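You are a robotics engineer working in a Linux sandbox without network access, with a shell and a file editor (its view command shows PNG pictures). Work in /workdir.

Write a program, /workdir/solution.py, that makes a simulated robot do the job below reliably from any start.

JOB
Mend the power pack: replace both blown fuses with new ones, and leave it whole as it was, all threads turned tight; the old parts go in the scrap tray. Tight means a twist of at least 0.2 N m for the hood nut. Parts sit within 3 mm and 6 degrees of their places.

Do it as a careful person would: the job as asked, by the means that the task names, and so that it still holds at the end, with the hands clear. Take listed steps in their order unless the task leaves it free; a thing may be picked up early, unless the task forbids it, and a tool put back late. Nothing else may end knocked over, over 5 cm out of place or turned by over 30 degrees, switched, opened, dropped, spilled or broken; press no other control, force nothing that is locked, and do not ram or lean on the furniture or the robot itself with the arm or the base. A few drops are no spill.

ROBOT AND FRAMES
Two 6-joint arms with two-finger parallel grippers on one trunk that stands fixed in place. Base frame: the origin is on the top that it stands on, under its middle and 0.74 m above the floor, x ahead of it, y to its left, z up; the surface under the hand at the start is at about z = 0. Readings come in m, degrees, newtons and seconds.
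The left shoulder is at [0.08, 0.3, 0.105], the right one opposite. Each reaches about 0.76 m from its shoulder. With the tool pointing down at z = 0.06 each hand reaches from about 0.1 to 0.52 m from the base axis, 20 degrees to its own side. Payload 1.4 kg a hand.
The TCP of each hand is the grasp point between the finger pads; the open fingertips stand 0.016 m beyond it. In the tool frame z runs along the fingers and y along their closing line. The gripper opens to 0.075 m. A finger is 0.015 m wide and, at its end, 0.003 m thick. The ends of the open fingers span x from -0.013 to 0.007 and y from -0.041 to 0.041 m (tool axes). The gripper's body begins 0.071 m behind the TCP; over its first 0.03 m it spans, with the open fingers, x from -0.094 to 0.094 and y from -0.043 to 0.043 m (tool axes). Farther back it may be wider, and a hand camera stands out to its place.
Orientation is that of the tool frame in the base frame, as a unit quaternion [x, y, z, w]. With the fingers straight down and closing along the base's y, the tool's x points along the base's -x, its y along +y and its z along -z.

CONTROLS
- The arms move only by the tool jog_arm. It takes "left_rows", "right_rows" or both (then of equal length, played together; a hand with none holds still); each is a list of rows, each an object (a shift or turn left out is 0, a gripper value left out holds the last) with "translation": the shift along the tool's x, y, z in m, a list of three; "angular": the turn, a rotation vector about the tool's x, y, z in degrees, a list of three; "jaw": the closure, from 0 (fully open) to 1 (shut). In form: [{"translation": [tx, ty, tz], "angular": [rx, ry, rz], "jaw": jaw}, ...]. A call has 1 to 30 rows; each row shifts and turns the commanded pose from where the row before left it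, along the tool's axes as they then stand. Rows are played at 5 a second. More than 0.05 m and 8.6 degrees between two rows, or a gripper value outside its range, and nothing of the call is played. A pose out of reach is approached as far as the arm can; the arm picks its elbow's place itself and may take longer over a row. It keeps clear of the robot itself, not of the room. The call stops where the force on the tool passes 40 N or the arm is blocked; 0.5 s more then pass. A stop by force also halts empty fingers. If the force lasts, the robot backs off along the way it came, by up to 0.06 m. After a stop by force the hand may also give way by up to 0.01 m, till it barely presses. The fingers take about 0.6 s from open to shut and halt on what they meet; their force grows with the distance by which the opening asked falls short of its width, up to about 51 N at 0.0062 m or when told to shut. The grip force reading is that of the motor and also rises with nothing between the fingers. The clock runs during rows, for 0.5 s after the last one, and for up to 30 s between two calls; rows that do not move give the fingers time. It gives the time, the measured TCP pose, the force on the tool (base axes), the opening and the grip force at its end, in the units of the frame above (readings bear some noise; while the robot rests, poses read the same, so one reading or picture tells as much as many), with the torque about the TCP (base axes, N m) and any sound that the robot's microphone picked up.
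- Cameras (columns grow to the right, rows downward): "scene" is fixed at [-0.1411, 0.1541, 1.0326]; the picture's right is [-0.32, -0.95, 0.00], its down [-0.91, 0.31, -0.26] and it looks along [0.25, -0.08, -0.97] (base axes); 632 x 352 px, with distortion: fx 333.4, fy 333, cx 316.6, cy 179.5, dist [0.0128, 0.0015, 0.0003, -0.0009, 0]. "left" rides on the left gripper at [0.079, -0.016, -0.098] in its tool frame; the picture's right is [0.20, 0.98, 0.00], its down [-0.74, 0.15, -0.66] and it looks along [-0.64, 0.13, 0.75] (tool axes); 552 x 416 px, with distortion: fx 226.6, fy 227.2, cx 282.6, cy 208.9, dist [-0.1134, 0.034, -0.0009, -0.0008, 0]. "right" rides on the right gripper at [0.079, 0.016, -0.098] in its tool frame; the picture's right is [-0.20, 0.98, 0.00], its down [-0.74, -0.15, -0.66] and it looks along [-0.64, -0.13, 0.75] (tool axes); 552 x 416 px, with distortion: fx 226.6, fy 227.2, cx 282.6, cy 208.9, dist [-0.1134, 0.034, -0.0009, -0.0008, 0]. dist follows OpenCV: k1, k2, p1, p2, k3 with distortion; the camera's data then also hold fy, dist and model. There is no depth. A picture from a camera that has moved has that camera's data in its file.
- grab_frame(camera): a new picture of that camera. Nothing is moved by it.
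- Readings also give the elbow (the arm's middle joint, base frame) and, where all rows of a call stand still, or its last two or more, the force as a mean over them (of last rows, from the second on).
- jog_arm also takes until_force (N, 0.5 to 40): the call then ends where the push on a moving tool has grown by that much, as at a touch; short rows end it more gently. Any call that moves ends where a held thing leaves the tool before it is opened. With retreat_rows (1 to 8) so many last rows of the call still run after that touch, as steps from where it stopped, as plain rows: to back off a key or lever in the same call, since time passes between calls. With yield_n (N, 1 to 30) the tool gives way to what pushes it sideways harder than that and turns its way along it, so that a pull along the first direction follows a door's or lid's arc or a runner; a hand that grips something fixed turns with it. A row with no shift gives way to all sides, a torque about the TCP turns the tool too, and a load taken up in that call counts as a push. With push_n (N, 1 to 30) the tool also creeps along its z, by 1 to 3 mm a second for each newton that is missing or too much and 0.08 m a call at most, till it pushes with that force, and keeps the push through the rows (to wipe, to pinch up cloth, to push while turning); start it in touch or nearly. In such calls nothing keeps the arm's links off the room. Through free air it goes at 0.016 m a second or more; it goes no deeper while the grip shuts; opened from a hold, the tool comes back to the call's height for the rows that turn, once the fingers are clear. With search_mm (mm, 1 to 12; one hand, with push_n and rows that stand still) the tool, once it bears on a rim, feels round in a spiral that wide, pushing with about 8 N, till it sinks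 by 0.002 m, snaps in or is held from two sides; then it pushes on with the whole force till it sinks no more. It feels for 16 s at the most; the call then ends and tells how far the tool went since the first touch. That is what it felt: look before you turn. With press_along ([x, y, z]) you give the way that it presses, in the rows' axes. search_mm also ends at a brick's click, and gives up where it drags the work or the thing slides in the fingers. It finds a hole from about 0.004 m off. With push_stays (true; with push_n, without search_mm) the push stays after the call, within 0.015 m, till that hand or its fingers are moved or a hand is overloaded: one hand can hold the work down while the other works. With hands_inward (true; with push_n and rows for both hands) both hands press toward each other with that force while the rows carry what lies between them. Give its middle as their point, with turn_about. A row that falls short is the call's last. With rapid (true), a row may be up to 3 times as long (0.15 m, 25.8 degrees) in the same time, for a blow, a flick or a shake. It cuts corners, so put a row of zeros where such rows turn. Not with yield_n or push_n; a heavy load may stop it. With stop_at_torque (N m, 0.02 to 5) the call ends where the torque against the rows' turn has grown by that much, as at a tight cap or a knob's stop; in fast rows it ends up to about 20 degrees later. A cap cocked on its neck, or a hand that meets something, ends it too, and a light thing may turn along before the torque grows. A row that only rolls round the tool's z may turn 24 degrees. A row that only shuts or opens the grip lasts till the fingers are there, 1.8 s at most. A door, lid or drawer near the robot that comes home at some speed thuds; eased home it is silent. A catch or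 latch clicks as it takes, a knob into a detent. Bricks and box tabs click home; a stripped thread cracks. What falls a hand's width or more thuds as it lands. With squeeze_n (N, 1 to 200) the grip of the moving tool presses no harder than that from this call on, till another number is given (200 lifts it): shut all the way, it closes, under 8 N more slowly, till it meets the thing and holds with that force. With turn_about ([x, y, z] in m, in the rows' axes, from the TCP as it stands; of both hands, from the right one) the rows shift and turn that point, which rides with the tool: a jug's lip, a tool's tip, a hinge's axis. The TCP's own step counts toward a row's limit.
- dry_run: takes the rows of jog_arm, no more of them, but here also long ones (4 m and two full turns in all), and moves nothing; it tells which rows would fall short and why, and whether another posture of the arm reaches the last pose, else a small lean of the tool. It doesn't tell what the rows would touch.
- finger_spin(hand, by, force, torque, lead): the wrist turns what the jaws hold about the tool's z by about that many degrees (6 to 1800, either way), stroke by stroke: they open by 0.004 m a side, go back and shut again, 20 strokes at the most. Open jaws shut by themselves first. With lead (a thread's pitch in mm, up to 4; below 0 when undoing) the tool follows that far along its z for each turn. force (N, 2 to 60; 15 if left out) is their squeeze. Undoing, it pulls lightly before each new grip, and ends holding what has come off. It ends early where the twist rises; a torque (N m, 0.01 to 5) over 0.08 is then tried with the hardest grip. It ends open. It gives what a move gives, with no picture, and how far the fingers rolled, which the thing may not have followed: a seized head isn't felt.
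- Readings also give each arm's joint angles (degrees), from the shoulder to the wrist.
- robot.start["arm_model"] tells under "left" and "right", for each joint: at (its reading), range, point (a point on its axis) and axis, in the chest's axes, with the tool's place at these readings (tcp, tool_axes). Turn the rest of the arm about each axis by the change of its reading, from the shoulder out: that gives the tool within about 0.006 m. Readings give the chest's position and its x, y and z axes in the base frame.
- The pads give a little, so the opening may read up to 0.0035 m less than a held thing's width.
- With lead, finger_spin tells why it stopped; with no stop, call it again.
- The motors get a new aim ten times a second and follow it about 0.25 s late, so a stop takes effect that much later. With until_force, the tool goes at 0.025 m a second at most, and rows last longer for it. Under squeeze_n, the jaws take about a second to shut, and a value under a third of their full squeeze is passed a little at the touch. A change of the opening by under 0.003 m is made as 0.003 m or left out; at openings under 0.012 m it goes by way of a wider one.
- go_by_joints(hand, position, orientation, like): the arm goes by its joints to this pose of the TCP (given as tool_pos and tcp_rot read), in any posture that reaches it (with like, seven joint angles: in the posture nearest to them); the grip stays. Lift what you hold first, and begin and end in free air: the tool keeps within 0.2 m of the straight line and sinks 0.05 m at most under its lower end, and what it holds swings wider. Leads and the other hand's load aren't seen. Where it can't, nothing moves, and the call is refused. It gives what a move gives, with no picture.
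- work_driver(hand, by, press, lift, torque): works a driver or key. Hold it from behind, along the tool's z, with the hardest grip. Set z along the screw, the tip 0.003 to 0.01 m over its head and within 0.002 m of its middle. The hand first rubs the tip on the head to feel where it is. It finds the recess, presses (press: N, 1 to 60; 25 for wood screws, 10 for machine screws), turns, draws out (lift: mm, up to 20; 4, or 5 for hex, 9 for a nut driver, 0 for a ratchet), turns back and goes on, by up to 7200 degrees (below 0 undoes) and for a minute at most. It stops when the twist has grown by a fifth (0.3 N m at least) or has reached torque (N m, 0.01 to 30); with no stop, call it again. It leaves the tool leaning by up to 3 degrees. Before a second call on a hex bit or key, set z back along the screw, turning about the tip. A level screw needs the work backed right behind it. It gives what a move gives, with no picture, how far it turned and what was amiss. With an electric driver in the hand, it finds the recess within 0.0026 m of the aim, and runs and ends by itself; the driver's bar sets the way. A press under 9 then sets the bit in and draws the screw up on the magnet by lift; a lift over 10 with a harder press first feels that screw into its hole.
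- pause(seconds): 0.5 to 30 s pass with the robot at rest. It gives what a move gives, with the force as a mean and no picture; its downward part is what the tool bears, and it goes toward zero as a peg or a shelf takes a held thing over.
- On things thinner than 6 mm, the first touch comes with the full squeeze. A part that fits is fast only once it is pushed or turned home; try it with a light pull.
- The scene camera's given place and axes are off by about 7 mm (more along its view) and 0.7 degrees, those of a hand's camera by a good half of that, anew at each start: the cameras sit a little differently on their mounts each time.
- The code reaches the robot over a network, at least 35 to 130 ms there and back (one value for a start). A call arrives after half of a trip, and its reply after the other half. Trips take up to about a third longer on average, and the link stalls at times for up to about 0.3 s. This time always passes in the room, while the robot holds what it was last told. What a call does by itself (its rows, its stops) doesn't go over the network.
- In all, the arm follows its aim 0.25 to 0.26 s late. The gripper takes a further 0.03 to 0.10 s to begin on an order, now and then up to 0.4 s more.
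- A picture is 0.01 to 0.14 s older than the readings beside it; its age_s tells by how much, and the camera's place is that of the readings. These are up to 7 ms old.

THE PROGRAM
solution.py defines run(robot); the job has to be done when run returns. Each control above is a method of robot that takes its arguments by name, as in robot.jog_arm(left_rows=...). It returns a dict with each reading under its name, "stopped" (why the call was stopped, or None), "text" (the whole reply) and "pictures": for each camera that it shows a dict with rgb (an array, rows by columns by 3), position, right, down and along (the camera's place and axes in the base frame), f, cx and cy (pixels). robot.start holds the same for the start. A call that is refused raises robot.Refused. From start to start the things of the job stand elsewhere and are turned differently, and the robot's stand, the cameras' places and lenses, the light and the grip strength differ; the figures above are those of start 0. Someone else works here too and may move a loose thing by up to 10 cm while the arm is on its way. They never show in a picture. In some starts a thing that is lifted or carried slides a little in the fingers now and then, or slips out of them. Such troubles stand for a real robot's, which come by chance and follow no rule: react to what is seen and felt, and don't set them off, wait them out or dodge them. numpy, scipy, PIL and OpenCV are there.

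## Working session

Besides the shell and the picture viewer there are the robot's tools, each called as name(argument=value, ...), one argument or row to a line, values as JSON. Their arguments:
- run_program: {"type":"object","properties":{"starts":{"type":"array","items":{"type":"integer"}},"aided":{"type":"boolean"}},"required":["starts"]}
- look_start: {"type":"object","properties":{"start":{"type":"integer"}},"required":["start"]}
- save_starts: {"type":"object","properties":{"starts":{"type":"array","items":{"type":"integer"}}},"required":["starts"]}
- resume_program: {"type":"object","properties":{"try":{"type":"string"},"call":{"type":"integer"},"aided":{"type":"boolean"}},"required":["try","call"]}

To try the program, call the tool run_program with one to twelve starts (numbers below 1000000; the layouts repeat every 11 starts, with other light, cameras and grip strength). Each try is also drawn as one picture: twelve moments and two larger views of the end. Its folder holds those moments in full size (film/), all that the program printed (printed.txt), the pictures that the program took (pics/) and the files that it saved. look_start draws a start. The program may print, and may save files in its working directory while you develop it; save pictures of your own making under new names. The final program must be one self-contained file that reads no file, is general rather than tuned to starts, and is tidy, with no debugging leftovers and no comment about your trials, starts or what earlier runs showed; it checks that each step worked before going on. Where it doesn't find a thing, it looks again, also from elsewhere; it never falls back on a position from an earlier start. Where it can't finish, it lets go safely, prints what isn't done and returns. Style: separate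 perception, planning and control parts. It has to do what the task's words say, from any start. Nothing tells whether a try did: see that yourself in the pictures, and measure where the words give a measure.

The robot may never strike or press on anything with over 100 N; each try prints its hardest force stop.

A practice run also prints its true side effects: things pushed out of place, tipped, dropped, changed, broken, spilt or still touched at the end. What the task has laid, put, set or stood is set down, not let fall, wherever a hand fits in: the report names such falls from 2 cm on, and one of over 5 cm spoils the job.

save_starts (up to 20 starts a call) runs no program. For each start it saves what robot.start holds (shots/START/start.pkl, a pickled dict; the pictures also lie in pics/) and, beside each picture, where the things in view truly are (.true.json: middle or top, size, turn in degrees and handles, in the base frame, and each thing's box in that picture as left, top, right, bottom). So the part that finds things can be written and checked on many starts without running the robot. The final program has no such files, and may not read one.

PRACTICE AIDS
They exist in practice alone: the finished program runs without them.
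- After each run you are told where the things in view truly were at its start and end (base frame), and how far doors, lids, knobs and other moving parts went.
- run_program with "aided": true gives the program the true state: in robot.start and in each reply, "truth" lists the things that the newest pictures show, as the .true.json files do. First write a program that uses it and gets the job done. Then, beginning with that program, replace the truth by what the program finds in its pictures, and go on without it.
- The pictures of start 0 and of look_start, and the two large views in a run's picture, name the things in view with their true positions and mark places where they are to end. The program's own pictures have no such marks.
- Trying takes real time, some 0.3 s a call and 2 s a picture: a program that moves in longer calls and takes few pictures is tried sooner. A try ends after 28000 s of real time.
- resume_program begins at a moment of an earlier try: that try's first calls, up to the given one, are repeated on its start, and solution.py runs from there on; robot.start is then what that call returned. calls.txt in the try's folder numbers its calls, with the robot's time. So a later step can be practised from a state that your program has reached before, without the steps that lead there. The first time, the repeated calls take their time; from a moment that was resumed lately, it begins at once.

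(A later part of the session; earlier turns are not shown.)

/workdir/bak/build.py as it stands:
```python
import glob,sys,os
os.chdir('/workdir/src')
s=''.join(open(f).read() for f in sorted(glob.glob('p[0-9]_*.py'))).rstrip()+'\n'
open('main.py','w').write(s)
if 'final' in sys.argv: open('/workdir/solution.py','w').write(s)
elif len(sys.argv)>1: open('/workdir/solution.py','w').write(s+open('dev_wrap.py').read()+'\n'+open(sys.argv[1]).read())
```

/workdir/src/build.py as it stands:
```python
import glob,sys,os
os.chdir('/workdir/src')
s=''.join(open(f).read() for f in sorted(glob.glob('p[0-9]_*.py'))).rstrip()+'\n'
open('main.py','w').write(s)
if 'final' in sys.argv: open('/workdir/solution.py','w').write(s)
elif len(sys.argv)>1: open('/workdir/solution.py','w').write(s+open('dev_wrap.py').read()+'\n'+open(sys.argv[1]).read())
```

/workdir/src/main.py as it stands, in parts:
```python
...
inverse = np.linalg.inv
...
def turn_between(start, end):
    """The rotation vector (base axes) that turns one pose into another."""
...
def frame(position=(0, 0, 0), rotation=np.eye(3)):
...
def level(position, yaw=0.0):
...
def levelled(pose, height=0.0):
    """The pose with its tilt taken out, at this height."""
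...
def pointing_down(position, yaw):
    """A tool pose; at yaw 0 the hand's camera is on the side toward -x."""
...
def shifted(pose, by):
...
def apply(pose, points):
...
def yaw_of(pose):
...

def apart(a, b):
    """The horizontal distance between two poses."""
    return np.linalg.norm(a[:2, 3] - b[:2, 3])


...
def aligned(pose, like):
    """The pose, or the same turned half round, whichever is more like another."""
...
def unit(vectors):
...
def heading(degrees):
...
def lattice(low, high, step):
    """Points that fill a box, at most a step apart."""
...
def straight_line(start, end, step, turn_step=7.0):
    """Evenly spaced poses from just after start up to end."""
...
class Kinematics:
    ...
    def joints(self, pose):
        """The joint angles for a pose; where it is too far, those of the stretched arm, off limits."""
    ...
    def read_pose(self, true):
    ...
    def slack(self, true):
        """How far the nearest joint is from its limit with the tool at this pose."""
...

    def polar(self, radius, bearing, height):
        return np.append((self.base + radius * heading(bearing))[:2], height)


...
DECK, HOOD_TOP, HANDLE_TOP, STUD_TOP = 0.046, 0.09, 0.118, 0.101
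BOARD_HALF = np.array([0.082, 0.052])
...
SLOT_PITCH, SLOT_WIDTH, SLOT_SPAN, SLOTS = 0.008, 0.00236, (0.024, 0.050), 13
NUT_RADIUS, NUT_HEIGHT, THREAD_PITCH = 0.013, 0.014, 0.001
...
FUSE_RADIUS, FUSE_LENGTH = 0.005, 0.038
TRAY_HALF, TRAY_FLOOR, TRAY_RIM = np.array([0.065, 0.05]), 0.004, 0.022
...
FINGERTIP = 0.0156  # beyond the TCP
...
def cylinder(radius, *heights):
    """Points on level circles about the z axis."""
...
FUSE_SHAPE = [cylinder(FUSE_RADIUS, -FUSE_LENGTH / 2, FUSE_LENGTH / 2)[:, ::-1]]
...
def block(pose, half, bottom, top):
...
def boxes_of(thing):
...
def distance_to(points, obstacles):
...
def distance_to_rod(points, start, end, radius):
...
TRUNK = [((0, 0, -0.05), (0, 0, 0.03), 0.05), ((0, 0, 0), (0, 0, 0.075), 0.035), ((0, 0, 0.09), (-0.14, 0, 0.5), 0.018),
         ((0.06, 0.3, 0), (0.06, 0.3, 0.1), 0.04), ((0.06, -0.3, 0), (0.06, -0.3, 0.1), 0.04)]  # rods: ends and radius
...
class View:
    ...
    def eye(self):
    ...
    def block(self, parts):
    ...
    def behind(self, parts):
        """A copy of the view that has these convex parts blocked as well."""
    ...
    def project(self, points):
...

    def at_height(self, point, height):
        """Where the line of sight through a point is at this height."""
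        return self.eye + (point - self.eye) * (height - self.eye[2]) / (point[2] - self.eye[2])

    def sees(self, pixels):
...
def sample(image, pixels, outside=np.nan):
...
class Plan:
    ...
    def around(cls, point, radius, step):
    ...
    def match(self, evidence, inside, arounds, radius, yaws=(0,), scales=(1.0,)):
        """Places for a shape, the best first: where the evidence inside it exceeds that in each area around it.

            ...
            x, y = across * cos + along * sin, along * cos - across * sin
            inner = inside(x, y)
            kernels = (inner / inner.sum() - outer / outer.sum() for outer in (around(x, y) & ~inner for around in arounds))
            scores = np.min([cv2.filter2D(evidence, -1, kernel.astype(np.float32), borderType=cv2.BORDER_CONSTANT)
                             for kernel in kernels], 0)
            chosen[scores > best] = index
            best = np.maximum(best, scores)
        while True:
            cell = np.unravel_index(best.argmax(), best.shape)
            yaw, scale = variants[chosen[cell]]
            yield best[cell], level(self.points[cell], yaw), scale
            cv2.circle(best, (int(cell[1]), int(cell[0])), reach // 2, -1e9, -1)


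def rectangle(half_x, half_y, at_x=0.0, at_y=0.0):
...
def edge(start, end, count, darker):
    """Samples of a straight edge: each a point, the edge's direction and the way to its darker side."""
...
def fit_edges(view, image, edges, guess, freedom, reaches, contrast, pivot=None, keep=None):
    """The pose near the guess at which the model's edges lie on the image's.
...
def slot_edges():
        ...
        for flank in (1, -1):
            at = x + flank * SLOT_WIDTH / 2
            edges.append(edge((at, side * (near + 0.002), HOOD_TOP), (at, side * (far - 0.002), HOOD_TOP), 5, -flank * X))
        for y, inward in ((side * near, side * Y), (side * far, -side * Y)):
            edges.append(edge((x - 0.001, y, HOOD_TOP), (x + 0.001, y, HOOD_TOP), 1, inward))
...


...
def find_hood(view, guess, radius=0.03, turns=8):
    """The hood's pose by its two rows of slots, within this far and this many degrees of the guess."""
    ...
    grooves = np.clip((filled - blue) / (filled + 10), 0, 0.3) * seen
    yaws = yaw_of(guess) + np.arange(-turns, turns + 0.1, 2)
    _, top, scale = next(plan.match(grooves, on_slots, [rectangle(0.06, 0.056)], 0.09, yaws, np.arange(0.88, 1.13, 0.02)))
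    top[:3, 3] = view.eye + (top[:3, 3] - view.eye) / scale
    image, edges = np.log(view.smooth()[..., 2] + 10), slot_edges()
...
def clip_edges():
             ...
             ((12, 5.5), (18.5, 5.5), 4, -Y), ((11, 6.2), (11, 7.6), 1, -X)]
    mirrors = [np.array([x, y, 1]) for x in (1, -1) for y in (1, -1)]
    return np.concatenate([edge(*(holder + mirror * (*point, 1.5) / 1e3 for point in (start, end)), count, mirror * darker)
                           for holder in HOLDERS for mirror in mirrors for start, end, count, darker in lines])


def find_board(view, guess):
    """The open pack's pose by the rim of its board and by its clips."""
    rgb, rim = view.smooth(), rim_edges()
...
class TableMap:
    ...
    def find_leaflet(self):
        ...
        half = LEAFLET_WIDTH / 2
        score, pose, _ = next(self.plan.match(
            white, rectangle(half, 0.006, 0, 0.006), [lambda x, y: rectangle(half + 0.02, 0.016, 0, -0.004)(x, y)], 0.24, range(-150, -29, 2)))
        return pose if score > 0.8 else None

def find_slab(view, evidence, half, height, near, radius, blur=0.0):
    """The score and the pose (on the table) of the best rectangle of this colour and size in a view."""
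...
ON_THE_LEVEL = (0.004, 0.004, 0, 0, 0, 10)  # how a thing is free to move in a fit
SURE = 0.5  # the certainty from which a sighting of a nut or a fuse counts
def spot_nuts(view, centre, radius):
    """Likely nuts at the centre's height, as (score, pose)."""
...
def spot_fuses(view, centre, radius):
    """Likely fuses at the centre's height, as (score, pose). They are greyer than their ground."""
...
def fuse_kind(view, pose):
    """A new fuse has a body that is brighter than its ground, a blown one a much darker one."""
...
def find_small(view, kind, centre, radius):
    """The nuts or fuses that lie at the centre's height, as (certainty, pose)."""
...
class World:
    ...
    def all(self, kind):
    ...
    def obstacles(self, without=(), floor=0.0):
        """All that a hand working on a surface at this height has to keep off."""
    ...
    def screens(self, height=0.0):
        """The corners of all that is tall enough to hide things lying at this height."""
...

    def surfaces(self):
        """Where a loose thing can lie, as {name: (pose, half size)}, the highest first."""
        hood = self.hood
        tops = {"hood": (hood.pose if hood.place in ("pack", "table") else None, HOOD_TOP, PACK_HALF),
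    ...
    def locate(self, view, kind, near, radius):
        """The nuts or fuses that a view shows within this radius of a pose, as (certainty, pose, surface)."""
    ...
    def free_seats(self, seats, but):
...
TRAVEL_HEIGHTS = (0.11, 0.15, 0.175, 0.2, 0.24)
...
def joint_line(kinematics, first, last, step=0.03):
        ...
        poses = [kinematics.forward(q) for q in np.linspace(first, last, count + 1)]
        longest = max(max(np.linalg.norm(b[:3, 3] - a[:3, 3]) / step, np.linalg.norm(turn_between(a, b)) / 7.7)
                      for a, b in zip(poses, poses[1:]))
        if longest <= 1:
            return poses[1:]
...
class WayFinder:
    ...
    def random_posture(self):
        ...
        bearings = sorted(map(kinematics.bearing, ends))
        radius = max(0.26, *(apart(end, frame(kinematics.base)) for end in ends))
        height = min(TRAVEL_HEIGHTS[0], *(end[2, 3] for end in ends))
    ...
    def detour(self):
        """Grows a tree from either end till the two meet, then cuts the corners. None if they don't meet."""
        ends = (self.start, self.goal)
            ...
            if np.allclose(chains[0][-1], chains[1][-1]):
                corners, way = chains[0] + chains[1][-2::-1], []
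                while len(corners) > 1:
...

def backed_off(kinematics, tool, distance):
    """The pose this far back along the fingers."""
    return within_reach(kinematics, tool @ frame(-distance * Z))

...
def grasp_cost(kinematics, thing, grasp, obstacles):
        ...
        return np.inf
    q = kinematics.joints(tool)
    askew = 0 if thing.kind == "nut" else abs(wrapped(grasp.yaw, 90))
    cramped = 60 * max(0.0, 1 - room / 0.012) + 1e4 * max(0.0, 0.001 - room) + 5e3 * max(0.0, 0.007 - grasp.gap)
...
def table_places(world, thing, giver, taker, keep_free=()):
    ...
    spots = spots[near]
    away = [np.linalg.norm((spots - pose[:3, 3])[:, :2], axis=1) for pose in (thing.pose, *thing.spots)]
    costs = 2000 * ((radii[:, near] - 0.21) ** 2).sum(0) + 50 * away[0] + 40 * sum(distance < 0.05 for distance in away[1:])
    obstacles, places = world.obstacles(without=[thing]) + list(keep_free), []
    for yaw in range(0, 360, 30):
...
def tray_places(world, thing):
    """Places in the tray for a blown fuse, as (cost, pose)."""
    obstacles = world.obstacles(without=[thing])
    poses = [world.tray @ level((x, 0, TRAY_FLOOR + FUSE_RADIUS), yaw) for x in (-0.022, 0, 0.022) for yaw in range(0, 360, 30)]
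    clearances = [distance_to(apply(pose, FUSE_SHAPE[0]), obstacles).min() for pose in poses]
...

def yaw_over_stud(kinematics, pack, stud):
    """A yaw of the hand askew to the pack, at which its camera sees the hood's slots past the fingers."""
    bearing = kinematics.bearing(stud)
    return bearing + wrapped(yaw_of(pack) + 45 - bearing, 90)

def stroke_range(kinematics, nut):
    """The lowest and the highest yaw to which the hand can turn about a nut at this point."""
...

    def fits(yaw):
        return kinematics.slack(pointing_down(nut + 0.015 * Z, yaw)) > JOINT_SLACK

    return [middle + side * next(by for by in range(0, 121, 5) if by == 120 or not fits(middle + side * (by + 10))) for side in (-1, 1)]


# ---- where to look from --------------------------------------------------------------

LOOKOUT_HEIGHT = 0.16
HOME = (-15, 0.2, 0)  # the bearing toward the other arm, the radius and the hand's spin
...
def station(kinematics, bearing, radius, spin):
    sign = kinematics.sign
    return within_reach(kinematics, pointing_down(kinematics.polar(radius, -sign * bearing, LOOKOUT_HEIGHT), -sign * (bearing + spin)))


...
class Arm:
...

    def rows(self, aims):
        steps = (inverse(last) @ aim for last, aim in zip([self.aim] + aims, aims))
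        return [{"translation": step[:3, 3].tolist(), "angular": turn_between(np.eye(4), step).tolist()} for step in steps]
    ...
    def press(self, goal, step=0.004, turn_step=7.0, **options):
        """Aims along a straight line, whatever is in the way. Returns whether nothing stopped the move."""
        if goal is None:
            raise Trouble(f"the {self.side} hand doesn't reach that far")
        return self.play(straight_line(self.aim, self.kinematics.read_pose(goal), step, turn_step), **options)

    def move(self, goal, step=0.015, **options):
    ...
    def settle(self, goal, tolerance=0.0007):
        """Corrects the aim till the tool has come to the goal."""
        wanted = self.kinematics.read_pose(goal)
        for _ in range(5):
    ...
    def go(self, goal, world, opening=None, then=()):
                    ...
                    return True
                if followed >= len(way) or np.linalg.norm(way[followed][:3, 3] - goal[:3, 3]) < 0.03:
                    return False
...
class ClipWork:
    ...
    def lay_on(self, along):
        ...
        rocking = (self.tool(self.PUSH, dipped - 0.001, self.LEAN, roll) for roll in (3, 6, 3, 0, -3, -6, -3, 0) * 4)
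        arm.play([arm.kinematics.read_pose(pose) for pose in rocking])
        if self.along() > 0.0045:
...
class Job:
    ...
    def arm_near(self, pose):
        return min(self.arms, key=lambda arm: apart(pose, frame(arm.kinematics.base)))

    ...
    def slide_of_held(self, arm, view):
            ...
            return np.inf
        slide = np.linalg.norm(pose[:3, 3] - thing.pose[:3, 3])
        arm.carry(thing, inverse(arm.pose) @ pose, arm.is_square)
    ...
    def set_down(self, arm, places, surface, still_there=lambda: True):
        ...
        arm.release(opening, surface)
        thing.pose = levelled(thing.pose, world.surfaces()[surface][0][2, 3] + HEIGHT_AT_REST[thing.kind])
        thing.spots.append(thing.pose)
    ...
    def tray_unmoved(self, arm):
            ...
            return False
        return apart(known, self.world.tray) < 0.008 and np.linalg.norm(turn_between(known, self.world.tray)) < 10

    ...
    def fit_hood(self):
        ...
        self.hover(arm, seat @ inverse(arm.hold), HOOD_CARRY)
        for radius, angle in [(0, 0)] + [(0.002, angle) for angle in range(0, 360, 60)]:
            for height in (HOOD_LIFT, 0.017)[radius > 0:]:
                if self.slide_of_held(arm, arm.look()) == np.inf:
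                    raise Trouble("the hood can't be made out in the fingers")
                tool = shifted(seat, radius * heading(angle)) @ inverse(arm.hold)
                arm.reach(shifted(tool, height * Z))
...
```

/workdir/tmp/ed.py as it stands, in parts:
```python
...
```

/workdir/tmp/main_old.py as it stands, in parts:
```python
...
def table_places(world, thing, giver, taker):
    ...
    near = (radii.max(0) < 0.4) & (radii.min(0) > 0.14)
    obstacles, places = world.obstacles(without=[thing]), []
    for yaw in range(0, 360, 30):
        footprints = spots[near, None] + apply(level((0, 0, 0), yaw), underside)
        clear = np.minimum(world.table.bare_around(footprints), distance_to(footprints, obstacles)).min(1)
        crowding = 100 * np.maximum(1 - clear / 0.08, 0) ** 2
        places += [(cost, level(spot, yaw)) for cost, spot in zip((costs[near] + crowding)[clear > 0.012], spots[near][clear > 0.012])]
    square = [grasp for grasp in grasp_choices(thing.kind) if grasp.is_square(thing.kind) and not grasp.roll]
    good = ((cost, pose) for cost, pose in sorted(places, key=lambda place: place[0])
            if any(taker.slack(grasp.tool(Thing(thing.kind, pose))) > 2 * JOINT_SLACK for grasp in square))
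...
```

```bash
cd /workdir/src && cat > /workdir/tmp/unused.py <<'EOF'
import ast, re, collections
src = open('/workdir/src/main.py').read()
tree = ast.parse(src)
defs = collections.OrderedDict()
def names(t):
    if isinstance(t, ast.Name): yield t.id
    elif isinstance(t, (ast.Tuple, ast.List)):
        for e in t.elts: yield from names(e)
def visit(body, prefix=''):
    for n in body:
        if isinstance(n, (ast.FunctionDef, ast.ClassDef)):
            defs[prefix + n.name] = n.name
            if isinstance(n, ast.ClassDef): visit(n.body, n.name + '.')
        elif isinstance(n, ast.Assign):
            for t in n.targets:
                for x in names(t): defs[prefix + x] = x
        elif isinstance(n, ast.AnnAssign):
            defs[prefix + n.target.id] = n.target.id
        elif isinstance(n, (ast.Import, ast.ImportFrom)):
            for a in n.names: defs[a.asname or a.name] = a.asname or a.name
visit(tree.body)
uses = collections.Counter()
for n in ast.walk(tree):
    if isinstance(n, ast.Name) and isinstance(n.ctx, ast.Load): uses[n.id] += 1
    if isinstance(n, ast.Attribute) and isinstance(n.ctx, ast.Load): uses[n.attr] += 1
print('unused:', [k for k, v in defs.items() if not uses[v] and not v.startswith('__')])
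# unused locals / params
for f in ast.walk(tree):
    if isinstance(f, ast.FunctionDef):
        loads = {n.id for n in ast.walk(f) if isinstance(n, ast.Name) and isinstance(n.ctx, ast.Load)}
        stores = {n.id for n in ast.walk(f) if isinstance(n, ast.Name) and isinstance(n.ctx, ast.Store)}
        params = {a.arg for a in f.args.args}
        u = [x for x in (stores | params) - loads if x not in ('_', 'self', 'cls')]
        if u: print(f.name, u)
# attributes set but never read
sets = {n.attr for n in ast.walk(tree) if isinstance(n, ast.Attribute) and isinstance(n.ctx, ast.Store)}
print('attrs', [a for a in sets if not uses[a]])
# undefined names
import builtins
alln = set(defs.values()) | set(dir(builtins))
for n in ast.walk(tree):
    if isinstance(n, ast.Name) and isinstance(n.ctx, ast.Store): alln.add(n.id)
    if isinstance(n, ast.arg): alln.add(n.arg)
    if isinstance(n, ast.FunctionDef): alln.add(n.name)
    if isinstance(n, ast.ExceptHandler) and n.name: alln.add(n.name)
print('undefined', {n.id for n in ast.walk(tree) if isinstance(n, ast.Name) and n.id not in alln})
EOF
python3 build.py; python3 /workdir/tmp/unused.py; awk 'length > 120 {print FILENAME":"FNR": "$0}' p[0-9]_*.py
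```

```text
unused: ['run']
attrs []
undefined set()
p1_geometry.py:175: HEIGHT_AT_REST = {"hood": -DECK, "nut": NUT_HEIGHT / 2, "new fuse": FUSE_RADIUS, "blown fuse": FUSE_RADIUS}  # of the origin
p1_geometry.py:186: TRAY_SHAPE = [np.vstack([corner + cylinder(0.008, 0, TRAY_RIM) for corner in lattice((*0.008 - TRAY_HALF, 0), (*TRAY_HALF - 0.008, 0), 1)])]
p2_perception.py:105:             kernels = (inner / inner.sum() - outer / outer.sum() for outer in (around(x, y) & ~inner for around in arounds))
p2_perception.py:210:     return np.concatenate([edge(corners[a], corners[b], 1 + int(np.linalg.norm(pixels[a] - pixels[b]) / 2), corners.mean(0) - corners[a])
p2_perception.py:274:             edges.append(edge((at, side * (near + 0.002), HOOD_TOP), (at, side * (far - 0.002), HOOD_TOP), 5, -flank * X))
p2_perception.py:293:     _, top, scale = next(plan.match(grooves, on_slots, [rectangle(0.06, 0.056)], 0.09, yaws, np.arange(0.88, 1.13, 0.02)))
p2_perception.py:313:     return np.concatenate([edge((0.003 - a, side * b, DECK), (a - 0.003, side * b, DECK), 50, -side * Y) for side in (1, -1)]
p2_perception.py:314:                           + [edge((side * a, 0.003 - b, DECK), (side * a, b - 0.003, DECK), 34, -side * X) for side in (1, -1)])
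p2_perception.py:322:     return np.concatenate([edge(*(holder + mirror * (*point, 1.5) / 1e3 for point in (start, end)), count, mirror * darker)
p2_perception.py:334:         return np.where(on_rim, sample(green, pixels + 3.5 * normals, 0) > 0.12, sample(brass, pixels - 1.5 * normals, 0) > 0.3)
p2_perception.py:336:     pose, misses = fit_edges(view, 2 * rgb[..., 0] - rgb[..., 2], edges, guess, [0.003] * 3 + [0.15, 0.15, 0.6], (11, 7, 5, 3, 2, 2), 12,
p2_perception.py:397:         layers = np.ma.array([np.ma.array(rgb, mask=np.dstack([~seen] * 3)) for rgb, seen in map(self.plan.lay_out, views)])
p2_perception.py:411:             white, rectangle(half, 0.006, 0, 0.006), [lambda x, y: rectangle(half + 0.02, 0.016, 0, -0.004)(x, y)], 0.24, range(-150, -29, 2)))
p2_perception.py:423:     score, pose, _ = next(plan.match((2 * evidence(rgb) - 1) * seen, rectangle(*half), [border], 0.115, range(0, 180, 3)))
p2_perception.py:430:     pose, share = fit_shape(view, "tray", guess, ON_THE_LEVEL, reaches=(12, 8, 5, 3, 2)) if score > 0.4 else (guess, 0.0)
p2_perception.py:465:     body, ground = (np.median(sample(view.rgb.max(2), view.project(apply(pose, points)), 0)) for points in (body, ground))
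p2_perception.py:476:     before, after = (view.project(apply(guess, rims + (slides[:, None, None, None] + by) * X)) for by in (-0.0004, 0.0004))
p2_perception.py:487:         fits = [(score, *fit_shape(view, kind, pose, ON_THE_LEVEL)) for score, pose in spot_nuts(view, centre, radius)[:6]]
p2_perception.py:490:         fits = [(score, *best_fit(view, kind, pose, ON_THE_LEVEL, spread=(0, 0.003, -0.003))) for score, pose in spotted[:6]]
p2_perception.py:496:     nuts = [(score, pose[:3, 3], view) for view in views for score, pose in spot_nuts(view, np.append(view.eye[:2], STUD_TOP), 0.3)]
p2_perception.py:501:         hood = find_hood(view, level((*(a + span / 2 * unit(b - a))[:2], 0), np.degrees(np.arctan2(b[1] - a[1], b[0] - a[0]))))
p2_perception.py:509:     clips = [holder + side * 0.015 * X + lattice((-0.005, -0.008, 0), (0.005, 0.008, 0), 0.001) for holder in HOLDERS for side in (1, -1)]
p2_perception.py:561:                 found.append(block(self.tray @ frame(np.eye(3)[axis] * side * (TRAY_HALF[axis] - 0.003)), wall, 0, TRAY_RIM))
p2_perception.py:569:         return found + [part for thing in self.things if thing.place and thing not in without for part in boxes_of(thing)]
p2_perception.py:577:         return [np.maximum(corners, (-np.inf, -np.inf, height)) for corners in parts if corners[:, 2].max() > height + 0.03]
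p2_perception.py:586:         return {name: (shifted(pose, height * Z), half) for name, (pose, height, half) in tops.items() if pose is not None}
p2_perception.py:590:         surfaces = {name: (shifted(top, HEIGHT_AT_REST[kind] * Z), half) for name, (top, half) in self.surfaces().items()}
p2_perception.py:593:             return next((name for name, (top, half) in surfaces.items() if (np.abs((inverse(top) @ pose)[:2, 3]) < half).all()), None)
p2_perception.py:600:                 seen = find_small(view.behind(self.screens(top[2, 3] - HEIGHT_AT_REST[kind])), kind, centre[:3, 3], reach)
p2_perception.py:612:             for certainty, pose, surface in self.locate(view, thing.kind, thing.pose if radius else view.pose, radius or 0.28):
p2_perception.py:614:                 if certainty + 0.23 * expected > SURE and all(apart(frame(view.at_height(pose[:3, 3], other[2, 3])), other) > 0.014 for other in others):
p2_perception.py:634:         sought = (find_hood(view, levelled(hood.pose, height), *reach) for reach in ((0.03, 8), (0.16, 46)) for height in heights)
p2_perception.py:658:         """The pack's pose in this view, by its hood or its board, or None. It is sought near where it was, or farther off."""
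p2_perception.py:663:             _, guess = find_slab(view, boardness, BOARD_HALF, DECK, self.pack[:3, 3], 0.12) if far else (None, self.pack)
p3_planning.py:37:         cloud = np.array([np.vstack([apply(tool, points), apply(wrist, WRIST_MOTOR)]) for tool, wrist in zip(tools, wrists)])
p3_planning.py:117:             place = self.chance.uniform((0.13, bearings[0] - 15, height), (radius, bearings[1] + 15, TRAVEL_HEIGHTS[-1]))
p3_planning.py:118:             pose = within_reach(kinematics, pointing_down(kinematics.polar(*place), place[1] + self.chance.uniform(-110, 110)))
p3_planning.py:145:                     index, line = next((index, line) for index, line in lines if index == 1 or self.free_part(line) == len(line))
p3_planning.py:193:         between_pads = np.array([-0.001 + 0.007 * np.sin(np.radians(self.lean)), 0, FINGERTIP - HEIGHT_AT_REST[thing.kind]])
p3_planning.py:197:         """The thing's pose in the tool frame once the fingers have shut on it; its x or y points to the hand's camera."""
p3_planning.py:221:     ways = [(0.007, 0, 0), (0.004, 0, 0), (0.008, 18, 0), (0.008, -18, 0)] + [(0.006, 0, by) for by in (-0.014, -0.007, 0.007, 0.014)]
p3_planning.py:235:     """How poor a grasp is. Where things are isn't known exactly, so one that seems to graze something is a last resort."""
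p3_planning.py:244:     strained = 0.05 * abs(q[5]) + 2 * max(0.0, q[2] - 146) + 800 * max(0.0, apart(tool, frame(kinematics.base)) - 0.26) ** 2
p3_planning.py:276:     """Places on the table where one arm can put a thing and another, or the same, can take it squarely, as (cost, pose)."""
p3_planning.py:282:     costs = 2000 * ((radii[:, near] - 0.21) ** 2).sum(0) + 50 * away[0] + 40 * sum(distance < 0.05 for distance in away[1:])
p3_planning.py:287:         clear = np.min([distance_to(footprints, obstacles), distance_to_rod(footprints, *TRUNK[0]), inland], axis=(0, 2))
p3_planning.py:290:         places += [(cost, level(spot, yaw)) for cost, spot in zip((costs + crowding)[clear > 0.01], spots[clear > 0.01])]
p3_planning.py:300:     poses = [world.tray @ level((x, 0, TRAY_FLOOR + FUSE_RADIUS), yaw) for x in (-0.022, 0, 0.022) for yaw in range(0, 360, 30)]
p3_planning.py:303:     return [(cost + 40 * max(0.0, 1 - clear / ROOM), pose) for cost, clear, pose in zip(off_centre, clearances, poses) if clear > 0.004]
p3_planning.py:319:     return [middle + side * next(by for by in range(0, 121, 5) if by == 120 or not fits(middle + side * (by + 10))) for side in (-1, 1)]
p3_planning.py:331:     return within_reach(kinematics, pointing_down(kinematics.polar(radius, -sign * bearing, LOOKOUT_HEIGHT), -sign * (bearing + spin)))
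p4_control.py:47:         return [{"translation": step[:3, 3].tolist(), "angular": turn_between(np.eye(4), step).tolist()} for step in steps]
p4_control.py:108:         """Travels to the goal clear of all that is known, if there is a way and it can go on from there through `then`."""
p4_control.py:209:         return self.arm.play([self.arm.kinematics.read_pose(self.tool(yaw, above)) for yaw in yaws], rapid=True, **options)
p4_control.py:251:         rings = [(0, 0)] + [(0.0013, angle) for angle in range(0, 360, 60)] + [(0.0026, angle) for angle in range(0, 360, 30)]
p5_job.py:80:             rise = min(HOOD_CARRY, (HOOD_GRIP_HEIGHT + HOOD_CARRY if arm.held is self.hood else LOOKOUT_HEIGHT) - arm.pose[2, 3])
p5_job.py:98:                 arm.press(shifted(arm.pose, (HEIGHT_AT_REST[arm.held.kind] - arm.held.pose[2, 3] - 0.007) * Z), until_force=6)
p5_job.py:239:             if np.linalg.norm(thing.pose[:3, 3] - planned[:3, 3]) > tolerance or np.linalg.norm(turn_between(planned, thing.pose)) > 15:
p5_job.py:246:         """Feels for the surface under a thing. If that is higher or lower than thought, so is the thing on its line of sight."""
p5_job.py:319:         """Gets a loose thing into one of these hands, by way of the table if the first grasp won't do. Returns the arm."""
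p5_job.py:411:             fuse.seat = min(world.free_seats(FUSE_SEATS, fuse), key=lambda seat: apart(world.pack @ seat, frame(arm.kinematics.base)))
```

```bash
cd /workdir && mkdir -p backup && cp -r src backup/src_049b && cat > tmp/e_tidy1.py <<'EOF'
from ed import *
# ---- geometry
sub(P1, '''HEIGHT_AT_REST = {"hood": -DECK, "nut": NUT_HEIGHT / 2, "new fuse": FUSE_RADIUS, "blown fuse": FUSE_RADIUS}  # of the origin
''', '''# How high a thing's origin is above the surface that it lies on.
HEIGHT_AT_REST = {"hood": -DECK, "nut": NUT_HEIGHT / 2, "new fuse": FUSE_RADIUS, "blown fuse": FUSE_RADIUS}
''')
sub(P1, '''TRAY_SHAPE = [np.vstack([corner + cylinder(0.008, 0, TRAY_RIM) for corner in lattice((*0.008 - TRAY_HALF, 0), (*TRAY_HALF - 0.008, 0), 1)])]
''', '''TRAY_SHAPE = [np.vstack([corner + cylinder(0.008, 0, TRAY_RIM)
                         for corner in lattice((*0.008 - TRAY_HALF, 0), (*TRAY_HALF - 0.008, 0), 1)])]
''')
# ---- perception
sub(P2, '''            inner = inside(x, y)
            kernels = (inner / inner.sum() - outer / outer.sum() for outer in (around(x, y) & ~inner for around in arounds))
''', '''            inner = inside(x, y)
            outers = (around(x, y) & ~inner for around in arounds)
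            kernels = (inner / inner.sum() - outer / outer.sum() for outer in outers)
''')
sub(P2, '''    return np.concatenate([edge(corners[a], corners[b], 1 + int(np.linalg.norm(pixels[a] - pixels[b]) / 2), corners.mean(0) - corners[a])
                           for a, b in zip(hull, np.roll(hull, 1))])
''', '''    sides = [(a, b, 1 + int(np.linalg.norm(pixels[a] - pixels[b]) / 2)) for a, b in zip(hull, np.roll(hull, 1))]
    return np.concatenate([edge(corners[a], corners[b], count, corners.mean(0) - corners[a]) for a, b, count in sides])
''')
sub(P2, '''            at = x + flank * SLOT_WIDTH / 2
            edges.append(edge((at, side * (near + 0.002), HOOD_TOP), (at, side * (far - 0.002), HOOD_TOP), 5, -flank * X))
''', '''            start, end = ((x + flank * SLOT_WIDTH / 2, side * y, HOOD_TOP) for y in (near + 0.002, far - 0.002))
            edges.append(edge(start, end, 5, -flank * X))
''')
sub(P2, '''    yaws = yaw_of(guess) + np.arange(-turns, turns + 0.1, 2)
    _, top, scale = next(plan.match(grooves, on_slots, [rectangle(0.06, 0.056)], 0.09, yaws, np.arange(0.88, 1.13, 0.02)))
''', '''    yaws, scales = yaw_of(guess) + np.arange(-turns, turns + 0.1, 2), np.arange(0.88, 1.13, 0.02)
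    _, top, scale = next(plan.match(grooves, on_slots, [rectangle(0.06, 0.056)], 0.09, yaws, scales))
''')
sub(P2, '''    return np.concatenate([edge((0.003 - a, side * b, DECK), (a - 0.003, side * b, DECK), 50, -side * Y) for side in (1, -1)]
                          + [edge((side * a, 0.003 - b, DECK), (side * a, b - 0.003, DECK), 34, -side * X) for side in (1, -1)])
''', '''    flanks = [edge((0.003 - a, side * b, DECK), (a - 0.003, side * b, DECK), 50, -side * Y) for side in (1, -1)]
    ends = [edge((side * a, 0.003 - b, DECK), (side * a, b - 0.003, DECK), 34, -side * X) for side in (1, -1)]
    return np.concatenate(flanks + ends)
''')
sub(P2, '''    mirrors = [np.array([x, y, 1]) for x in (1, -1) for y in (1, -1)]
    return np.concatenate([edge(*(holder + mirror * (*point, 1.5) / 1e3 for point in (start, end)), count, mirror * darker)
                           for holder in HOLDERS for mirror in mirrors for start, end, count, darker in lines])
''', '''    mirrors = [np.array([x, y, 1]) for x in (1, -1) for y in (1, -1)]
    edges = []
    for holder, mirror, (*ends, count, darker) in itertools.product(HOLDERS, mirrors, lines):
        start, end = (holder + mirror * (*point, 1.5) / 1e3 for point in ends)
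        edges.append(edge(start, end, count, mirror * darker))
    return np.concatenate(edges)
''')
sub(P2, '''        return np.where(on_rim, sample(green, pixels + 3.5 * normals, 0) > 0.12, sample(brass, pixels - 1.5 * normals, 0) > 0.3)

    pose, misses = fit_edges(view, 2 * rgb[..., 0] - rgb[..., 2], edges, guess, [0.003] * 3 + [0.15, 0.15, 0.6], (11, 7, 5, 3, 2, 2), 12,
                             pivot=view.eye, keep=has_its_colour)
''', '''        green_inside = sample(green, pixels + 3.5 * normals, 0) > 0.12
        return np.where(on_rim, green_inside, sample(brass, pixels - 1.5 * normals, 0) > 0.3)

    pose, misses = fit_edges(view, 2 * rgb[..., 0] - rgb[..., 2], edges, guess, [0.003] * 3 + [0.15, 0.15, 0.6],
                             (11, 7, 5, 3, 2, 2), 12, pivot=view.eye, keep=has_its_colour)
''')
sub(P2, '''        layers = np.ma.array([np.ma.array(rgb, mask=np.dstack([~seen] * 3)) for rgb, seen in map(self.plan.lay_out, views)])
        self.rgb = np.ma.median(layers, axis=0).filled(0)
''', '''        layers = [np.ma.array(rgb, mask=np.dstack([~seen] * 3)) for rgb, seen in map(self.plan.lay_out, views)]
        self.rgb = np.ma.median(np.ma.array(layers), axis=0).filled(0)
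''')
sub(P2, '''        score, pose, _ = next(self.plan.match(
            white, rectangle(half, 0.006, 0, 0.006), [lambda x, y: rectangle(half + 0.02, 0.016, 0, -0.004)(x, y)], 0.24, range(-150, -29, 2)))
''', '''        margin, around = rectangle(half, 0.006, 0, 0.006), rectangle(half + 0.02, 0.016, 0, -0.004)
        score, pose, _ = next(self.plan.match(white, margin, [around], 0.24, range(-150, -29, 2)))
''')
sub(P2, '''    score, pose, _ = next(plan.match((2 * evidence(rgb) - 1) * seen, rectangle(*half), [border], 0.115, range(0, 180, 3)))
''', '''    votes = (2 * evidence(rgb) - 1) * seen
    score, pose, _ = next(plan.match(votes, rectangle(*half), [border], 0.115, range(0, 180, 3)))
''')
sub(P2, '''    pose, share = fit_shape(view, "tray", guess, ON_THE_LEVEL, reaches=(12, 8, 5, 3, 2)) if score > 0.4 else (guess, 0.0)
    return score * (1 + share) / 2, pose
''', '''    if score <= 0.4:
        return score / 2, guess
    pose, share = fit_shape(view, "tray", guess, ON_THE_LEVEL, reaches=(12, 8, 5, 3, 2))
    return score * (1 + share) / 2, pose
''')
sub(P2, '''    body, ground = (np.median(sample(view.rgb.max(2), view.project(apply(pose, points)), 0)) for points in (body, ground))
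''', '''    brightness = view.rgb.max(2)
    body, ground = (np.median(sample(brightness, view.project(apply(pose, points)), 0)) for points in (body, ground))
''')
sub(P2, '''    before, after = (view.project(apply(guess, rims + (slides[:, None, None, None] + by) * X)) for by in (-0.0004, 0.0004))
''', '''    slid = rims + slides[:, None, None, None] * X
    before, after = (view.project(apply(guess, slid + by * X)) for by in (-0.0004, 0.0004))
''')
sub(P2, '''        fits = [(score, *fit_shape(view, kind, pose, ON_THE_LEVEL)) for score, pose in spot_nuts(view, centre, radius)[:6]]
    else:
        spotted = [(score, pose) for score, pose in spot_fuses(view, centre, radius) if fuse_kind(view, pose) == kind]
        fits = [(score, *best_fit(view, kind, pose, ON_THE_LEVEL, spread=(0, 0.003, -0.003))) for score, pose in spotted[:6]]
''', '''        spotted, spread = spot_nuts(view, centre, radius), (0,)
    else:
        spotted = [(score, pose) for score, pose in spot_fuses(view, centre, radius) if fuse_kind(view, pose) == kind]
        spread = (0, 0.003, -0.003)
    fits = [(score, *best_fit(view, kind, pose, ON_THE_LEVEL, spread=spread)) for score, pose in spotted[:6]]
''')
sub(P2, '''    nuts = [(score, pose[:3, 3], view) for view in views for score, pose in spot_nuts(view, np.append(view.eye[:2], STUD_TOP), 0.3)]
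''', '''    nuts = [(score, pose[:3, 3], view)
            for view in views for score, pose in spot_nuts(view, np.append(view.eye[:2], STUD_TOP), 0.3)]
''')
sub(P2, '''        hood = find_hood(view, level((*(a + span / 2 * unit(b - a))[:2], 0), np.degrees(np.arctan2(b[1] - a[1], b[0] - a[0]))))
''', '''        middle, yaw = a + span / 2 * unit(b - a), np.degrees(np.arctan2(b[1] - a[1], b[0] - a[0]))
        hood = find_hood(view, level((*middle[:2], 0), yaw))
''')
sub(P2, '''    clips = [holder + side * 0.015 * X + lattice((-0.005, -0.008, 0), (0.005, 0.008, 0), 0.001) for holder in HOLDERS for side in (1, -1)]
''', '''    clip = lattice((-0.005, -0.008, 0), (0.005, 0.008, 0), 0.001)
    clips = [holder + side * 0.015 * X + clip for holder in HOLDERS for side in (1, -1)]
''')
sub(P2, '''                found.append(block(self.tray @ frame(np.eye(3)[axis] * side * (TRAY_HALF[axis] - 0.003)), wall, 0, TRAY_RIM))
''', '''                middle = np.eye(3)[axis] * side * (TRAY_HALF[axis] - 0.003)
                found.append(block(self.tray @ frame(middle), wall, 0, TRAY_RIM))
''')
sub(P2, '''        return found + [part for thing in self.things if thing.place and thing not in without for part in boxes_of(thing)]
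''', '''        things = [thing for thing in self.things if thing.place and thing not in without]
        return found + [part for thing in things for part in boxes_of(thing)]
''')
sub(P2, '''        return [np.maximum(corners, (-np.inf, -np.inf, height)) for corners in parts if corners[:, 2].max() > height + 0.03]
''', '''        tall = [corners for corners in parts if corners[:, 2].max() > height + 0.03]
        return [np.maximum(corners, (-np.inf, -np.inf, height)) for corners in tall]
''')
sub(P2, '''    def surfaces(self):
        """Where a loose thing can lie, as {name: (pose, half size)}, the highest first."""
''', '''    def surfaces(self, kind):
        """Where a loose thing can lie, the highest first, as {name: (pose at the height of its origin, half size)}."""
''')
sub(P2, '''        return {name: (shifted(pose, height * Z), half) for name, (pose, height, half) in tops.items() if pose is not None}
''', '''        return {name: (shifted(pose, (height + HEIGHT_AT_REST[kind]) * Z), half)
                for name, (pose, height, half) in tops.items() if pose is not None}
''')
sub(P2, '''        surfaces = {name: (shifted(top, HEIGHT_AT_REST[kind] * Z), half) for name, (top, half) in self.surfaces().items()}

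        def surface_under(pose):
            return next((name for name, (top, half) in surfaces.items() if (np.abs((inverse(top) @ pose)[:2, 3]) < half).all()), None)
''', '''        surfaces = self.surfaces(kind)

        def surface_under(pose):
            under = (name for name, (top, half) in surfaces.items() if all(np.abs(inverse(top) @ pose)[:2, 3] < half))
            return next(under, None)
''')
sub(P2, '''                seen = find_small(view.behind(self.screens(top[2, 3] - HEIGHT_AT_REST[kind])), kind, centre[:3, 3], reach)
                found += [(certainty, pose, name) for certainty, pose in seen
''', '''                unscreened = view.behind(self.screens(top[2, 3] - HEIGHT_AT_REST[kind]))
                found += [(certainty, pose, name) for certainty, pose in find_small(unscreened, kind, centre[:3, 3], reach)
''')
sub(P2, '''            for certainty, pose, surface in self.locate(view, thing.kind, thing.pose if radius else view.pose, radius or 0.28):
                expected = thing.place is not None and apart(pose, thing.pose) < 0.006
                if certainty + 0.23 * expected > SURE and all(apart(frame(view.at_height(pose[:3, 3], other[2, 3])), other) > 0.014 for other in others):
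''', '''            region = (thing.pose, radius) if radius else (view.pose, 0.28)
            for certainty, pose, surface in self.locate(view, thing.kind, *region):
                expected = thing.place is not None and apart(pose, thing.pose) < 0.006
                is_other = any(apart(view.at_height(pose, other[2, 3]), other) <= 0.014 for other in others)
                if certainty + 0.23 * expected > SURE and not is_other:
''')
sub(P2, '''    def at_height(self, point, height):
        """Where the line of sight through a point is at this height."""
        return self.eye + (point - self.eye) * (height - self.eye[2]) / (point[2] - self.eye[2])
''', '''    def at_height(self, pose, height):
        """The pose moved along its line of sight to this height."""
        sight = pose[:3, 3] - self.eye
        return shifted(pose, sight * (height - pose[2, 3]) / sight[2])
''')
sub(P2, '''        sought = (find_hood(view, levelled(hood.pose, height), *reach) for reach in ((0.03, 8), (0.16, 46)) for height in heights)
''', '''        sought = (find_hood(view, levelled(hood.pose, height), *reach)
                  for reach in ((0.03, 8), (0.16, 46)) for height in heights)
''')
sub(P2, '''        """The pack's pose in this view, by its hood or its board, or None. It is sought near where it was, or farther off."""
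''', '''        """The pack's pose by its hood or its board, or None. It is sought near where it was, or farther off."""
''')
sub(P2, '''        else:
            _, guess = find_slab(view, boardness, BOARD_HALF, DECK, self.pack[:3, 3], 0.12) if far else (None, self.pack)
            pose = find_board(view, aligned(guess, self.pack))
''', '''        else:
            guess = find_slab(view, boardness, BOARD_HALF, DECK, self.pack[:3, 3], 0.12)[1] if far else self.pack
            pose = find_board(view, aligned(guess, self.pack))
''')
sub(P5, '''world.surfaces()[surface][0][2, 3] + HEIGHT_AT_REST[thing.kind])''', '''world.surfaces(thing.kind)[surface][0][2, 3])''')
# ---- planning
sub(P3, '''        cloud = np.array([np.vstack([apply(tool, points), apply(wrist, WRIST_MOTOR)]) for tool, wrist in zip(tools, wrists)])
        return cloud, np.array''', '''        cloud = [np.vstack([apply(tool, points), apply(wrist, WRIST_MOTOR)]) for tool, wrist in zip(tools, wrists)]
        return np.array(cloud), np.array''')
sub(P3, '''        while True:
            place = self.chance.uniform((0.13, bearings[0] - 15, height), (radius, bearings[1] + 15, TRAVEL_HEIGHTS[-1]))
            pose = within_reach(kinematics, pointing_down(kinematics.polar(*place), place[1] + self.chance.uniform(-110, 110)))
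''', '''        low, high = (0.13, bearings[0] - 15, height, -110), (radius, bearings[1] + 15, TRAVEL_HEIGHTS[-1], 110)
        while True:
            out, bearing, up, spin = self.chance.uniform(low, high)
            pose = within_reach(kinematics, pointing_down(kinematics.polar(out, bearing, up), bearing + spin))
''')
between(P3, '''                corners, way = chains[0] + chains[1][-2::-1], []''', '''

def backed_off''', '''                return self.shortened(chains[0] + chains[1][-2::-1])
        return None

    def shortened(self, postures):
        """The way through these postures, leaving out those that can be passed by."""
        way = []
        while len(postures) > 1:
            for index in range(len(postures) - 1, 0, -1):
                line = self.line(postures[0], postures[index])
                if index == 1 or self.free_part(line) == len(line):
                    break
            postures, way = postures[index:], way + line
        return way
''')
sub(P3, '''"""Grows a tree from either end till the two meet, then cuts the corners. None if they don't meet."""''', '''"""Grows a tree from either end till the two meet. None if they don't."""''')
sub(P3, '''        between_pads = np.array([-0.001 + 0.007 * np.sin(np.radians(self.lean)), 0, FINGERTIP - HEIGHT_AT_REST[thing.kind]])
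''', '''        along_pads = -0.001 + 0.007 * np.sin(np.radians(self.lean))
        between_pads = np.array([along_pads, 0, FINGERTIP - HEIGHT_AT_REST[thing.kind]])
''')
sub(P3, '''"""The thing's pose in the tool frame once the fingers have shut on it; its x or y points to the hand's camera."""''',
        '''"""The thing's pose in the tool frame once the fingers have shut on it, its x or y toward the camera."""''')
sub(P3, '''    ways = [(0.007, 0, 0), (0.004, 0, 0), (0.008, 18, 0), (0.008, -18, 0)] + [(0.006, 0, by) for by in (-0.014, -0.007, 0.007, 0.014)]
''', '''    ways = [(0.007, 0, 0), (0.004, 0, 0), (0.008, 18, 0), (0.008, -18, 0)]
    ways += [(0.006, 0, offset) for offset in (-0.014, -0.007, 0.007, 0.014)]
''')
sub(P3, '''"""How poor a grasp is. Where things are isn't known exactly, so one that seems to graze something is a last resort."""''',
        '''"""How poor a grasp is. Places aren't known exactly, so one that seems to graze something is a last resort."""''')
sub(P3, '''    q = kinematics.joints(tool)
    askew''', '''    q, radius = kinematics.joints(tool), apart(tool, frame(kinematics.base))
    askew''')
sub(P3, '''800 * max(0.0, apart(tool, frame(kinematics.base)) - 0.26) ** 2''', '''800 * max(0.0, radius - 0.26) ** 2''')
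sub(P3, '''"""Places on the table where one arm can put a thing and another, or the same, can take it squarely, as (cost, pose)."""''',
        '''"""Places on the table where the giver can put a thing and the taker can grasp it squarely, as (cost, pose)."""''')
sub(P3, '''    away = [np.linalg.norm((spots - pose[:3, 3])[:, :2], axis=1) for pose in (thing.pose, *thing.spots)]
    costs = 2000 * ((radii[:, near] - 0.21) ** 2).sum(0) + 50 * away[0] + 40 * sum(distance < 0.05 for distance in away[1:])
''', '''    way, *off_used = [np.linalg.norm((spots - pose[:3, 3])[:, :2], axis=1) for pose in (thing.pose, *thing.spots)]
    costs = 2000 * ((radii[:, near] - 0.21) ** 2).sum(0) + 50 * way + 40 * sum(off < 0.05 for off in off_used)
''')
sub(P3, '''        clear = np.min([distance_to(footprints, obstacles), distance_to_rod(footprints, *TRUNK[0]), inland], axis=(0, 2))
''', '''        clear = np.min([distance_to(footprints, obstacles), distance_to_rod(footprints, *TRUNK[0]), inland], (0, 2))
''')
sub(P3, '''        places += [(cost, level(spot, yaw)) for cost, spot in zip((costs + crowding)[clear > 0.01], spots[clear > 0.01])]
''', '''        free = clear > 0.01
        places += [(cost, level(spot, yaw)) for cost, spot in zip((costs + crowding)[free], spots[free])]
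''')
between(P3, '''    obstacles = world.obstacles(without=[thing])
    poses = [world.tray''', '''

def yaw_over_stud''', '''    obstacles, places = world.obstacles(without=[thing]), []
    for x, yaw in itertools.product((-0.022, 0, 0.022), range(0, 360, 30)):
        pose = world.tray @ level((x, 0, TRAY_FLOOR + FUSE_RADIUS), yaw)
        clear = distance_to(apply(pose, FUSE_SHAPE[0]), obstacles).min()
        if clear > 0.004:
            places.append((10 * (x == 0) + 40 * max(0.0, 1 - clear / ROOM), pose))  # leaving room for the other one
    return places
''')
between(P3, '''    def fits(yaw):''', '''

# ---- where to look from''', '''    def fits(yaw):
        return kinematics.slack(pointing_down(nut + 0.015 * Z, yaw)) > JOINT_SLACK

    def swing(side):
        return next((by for by in range(0, 120, 5) if not fits(middle + side * (by + 10))), 120)

    return middle - swing(-1), middle + swing(1)
''')
sub(P3, '''    sign = kinematics.sign
    return within_reach(kinematics, pointing_down(kinematics.polar(radius, -sign * bearing, LOOKOUT_HEIGHT), -sign * (bearing + spin)))
''', '''    position = kinematics.polar(radius, -kinematics.sign * bearing, LOOKOUT_HEIGHT)
    return within_reach(kinematics, pointing_down(position, -kinematics.sign * (bearing + spin)))
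''')
# ---- control
sub(P4, '''        return [{"translation": step[:3, 3].tolist(), "angular": turn_between(np.eye(4), step).tolist()} for step in steps]
''', '''        return [{"translation": step[:3, 3].tolist(), "angular": turn_between(np.eye(4), step).tolist()}
                for step in steps]
''')
sub(P4, '''"""Travels to the goal clear of all that is known, if there is a way and it can go on from there through `then`."""''',
        '''"""Travels to the goal clear of all that is known, if there is a way and it can go on through `then`."""''')
sub(P4, '''    def rows(self, aims):
''', '''    def aim_for(self, goal):
        """The pose that the motors read when the tool truly is at the goal."""
        if goal is None or self.kinematics.slack(goal) < -20:
            raise Trouble(f"the {self.side} hand doesn't reach that far")
        return self.kinematics.read_pose(goal)

    def rows(self, aims):
''')
sub(P4, '''        if goal is None:
            raise Trouble(f"the {self.side} hand doesn't reach that far")
        return self.play(straight_line(self.aim, self.kinematics.read_pose(goal), step, turn_step), **options)
''', '''        return self.play(straight_line(self.aim, self.aim_for(goal), step, turn_step), **options)
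''')
sub(P4, '''wanted = self.kinematics.read_pose(goal)''', '''wanted = self.aim_for(goal)''')
sub(P4, '''return self.arm.play([self.arm.kinematics.read_pose(self.tool(yaw, above)) for yaw in yaws], rapid=True, **options)''',
        '''return self.arm.play([self.arm.aim_for(self.tool(yaw, above)) for yaw in yaws], rapid=True, **options)''')
sub(P4, '''arm.play([arm.kinematics.read_pose(pose) for pose in rocking])''', '''arm.play([arm.aim_for(pose) for pose in rocking])''')
sub(P4, '''        rings = [(0, 0)] + [(0.0013, angle) for angle in range(0, 360, 60)] + [(0.0026, angle) for angle in range(0, 360, 30)]
        for radius, angle in rings:
            self.axis = stud + radius * heading(angle)[:2]
''', '''        for aside in feeling_round((0.0013, 6), (0.0026, 12)):
            self.axis = stud + aside[:2]
''')
sub(P3, '''def stroke_range(''', '''def feeling_round(*circles):
    """Level shifts at which to feel for a hole: none at first, then round circles given as (radius, count)."""
    return [np.zeros(3)] + [radius * heading(360 * i / count) for radius, count in circles for i in range(count)]


def stroke_range(''')
sub(P5, '''        for radius, angle in [(0, 0)] + [(0.002, angle) for angle in range(0, 360, 60)]:
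            for height in (HOOD_LIFT, 0.017)[radius > 0:]:
''', '''        for aside in feeling_round((0.002, 6)):
            for height in (0.017,) if aside.any() else (HOOD_LIFT, 0.017):
''')
sub(P5, '''tool = shifted(seat, radius * heading(angle)) @ inverse(arm.hold)''', '''tool = shifted(seat, aside) @ inverse(arm.hold)''')
# ---- job
sub(P5, '''            rise = min(HOOD_CARRY, (HOOD_GRIP_HEIGHT + HOOD_CARRY if arm.held is self.hood else LOOKOUT_HEIGHT) - arm.pose[2, 3])
''', '''            height = HOOD_GRIP_HEIGHT + HOOD_CARRY if arm.held is self.hood else LOOKOUT_HEIGHT
            rise = min(HOOD_CARRY, height - arm.pose[2, 3])
''')
sub(P5, '''                arm.press(shifted(arm.pose, (HEIGHT_AT_REST[arm.held.kind] - arm.held.pose[2, 3] - 0.007) * Z), until_force=6)
''', '''                above_table = arm.held.pose[2, 3] - HEIGHT_AT_REST[arm.held.kind]
                arm.press(shifted(arm.pose, -(above_table + 0.007) * Z), until_force=6)
''')
sub(P5, '''            if np.linalg.norm(thing.pose[:3, 3] - planned[:3, 3]) > tolerance or np.linalg.norm(turn_between(planned, thing.pose)) > 15:
''', '''            if distance_between(planned, thing.pose) > tolerance or angle_between(planned, thing.pose) > 15:
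''')
sub(P5, '''np.linalg.norm(turn_between(known, self.world.tray)) < 10''', '''angle_between(known, self.world.tray) < 10''')
sub(P5, '''slide = np.linalg.norm(pose[:3, 3] - thing.pose[:3, 3])''', '''slide = distance_between(pose, thing.pose)''')
sub(P4, '''np.linalg.norm(way[followed][:3, 3] - goal[:3, 3]) < 0.03''', '''distance_between(way[followed], goal) < 0.03''')
sub(P3, '''        longest = max(max(np.linalg.norm(b[:3, 3] - a[:3, 3]) / step, np.linalg.norm(turn_between(a, b)) / 7.7)
                      for a, b in zip(poses, poses[1:]))
''', '''        longest = max(max(distance_between(a, b) / step, angle_between(a, b) / 7.7) for a, b in zip(poses, poses[1:]))
''')
sub(P1, '''def apart(a, b):
''', '''def angle_between(a, b):
    return np.linalg.norm(turn_between(a, b))


def distance_between(a, b):
    return np.linalg.norm(a[:3, 3] - b[:3, 3])


def apart(a, b):
''')
sub(P5, '''"""Feels for the surface under a thing. If that is higher or lower than thought, so is the thing on its line of sight."""''',
        '''"""Feels for the surface under a thing, and moves the thing along its line of sight to the height felt."""''')
sub(P5, '''"""Gets a loose thing into one of these hands, by way of the table if the first grasp won't do. Returns the arm."""''',
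        '''"""Gets a loose thing into one of these hands, by way of the table if need be. Returns the arm."""''')
sub(P5, '''            fuse.seat = min(world.free_seats(FUSE_SEATS, fuse), key=lambda seat: apart(world.pack @ seat, frame(arm.kinematics.base)))
''', '''            seats = world.free_seats(FUSE_SEATS, fuse)
            fuse.seat = min(seats, key=lambda seat: arm.kinematics.radius(world.pack @ seat))
''')
sub(P1, '''    def polar(self, radius''', '''    def radius(self, pose):
        return np.linalg.norm(pose[:2, 3] - self.base[:2])

    def polar(self, radius''')
sub(P5, '''key=lambda arm: apart(pose, frame(arm.kinematics.base)))''', '''key=lambda arm: arm.kinematics.radius(pose))''')
sub(P3, '''apart(tool, frame(kinematics.base))
''', '''kinematics.radius(tool)
''')
sub(P3, '''radius = max(0.26, *(apart(end, frame(kinematics.base)) for end in ends))''', '''radius = max(0.26, *map(kinematics.radius, ends))''')
EOF
PYTHONPATH=/workdir/tmp python3 tmp/e_tidy1.py && cd src && python3 build.py && python3 /workdir/tmp/unused.py; awk 'length > 120 {print FILENAME":"FNR": "$0}' p[0-9]_*.py; grep -n "at_height\|surfaces(" p[0-9]_*.py x_job.py
```

```text
unused: ['run']
attrs []
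undefined set()
p2_perception.py:622:                 found += [(certainty, pose, name) for certainty, pose in find_small(unscreened, kind, centre[:3, 3], reach)
p2_perception.py:57:    def at_height(self, pose, height):
p2_perception.py:598:    def surfaces(self, kind):
p2_perception.py:610:        surfaces = self.surfaces(kind)
p2_perception.py:636:                is_other = any(apart(view.at_height(pose, other[2, 3]), other) <= 0.014 for other in others)
p5_job.py:307:        thing.pose = levelled(thing.pose, world.surfaces(thing.kind)[surface][0][2, 3])
```

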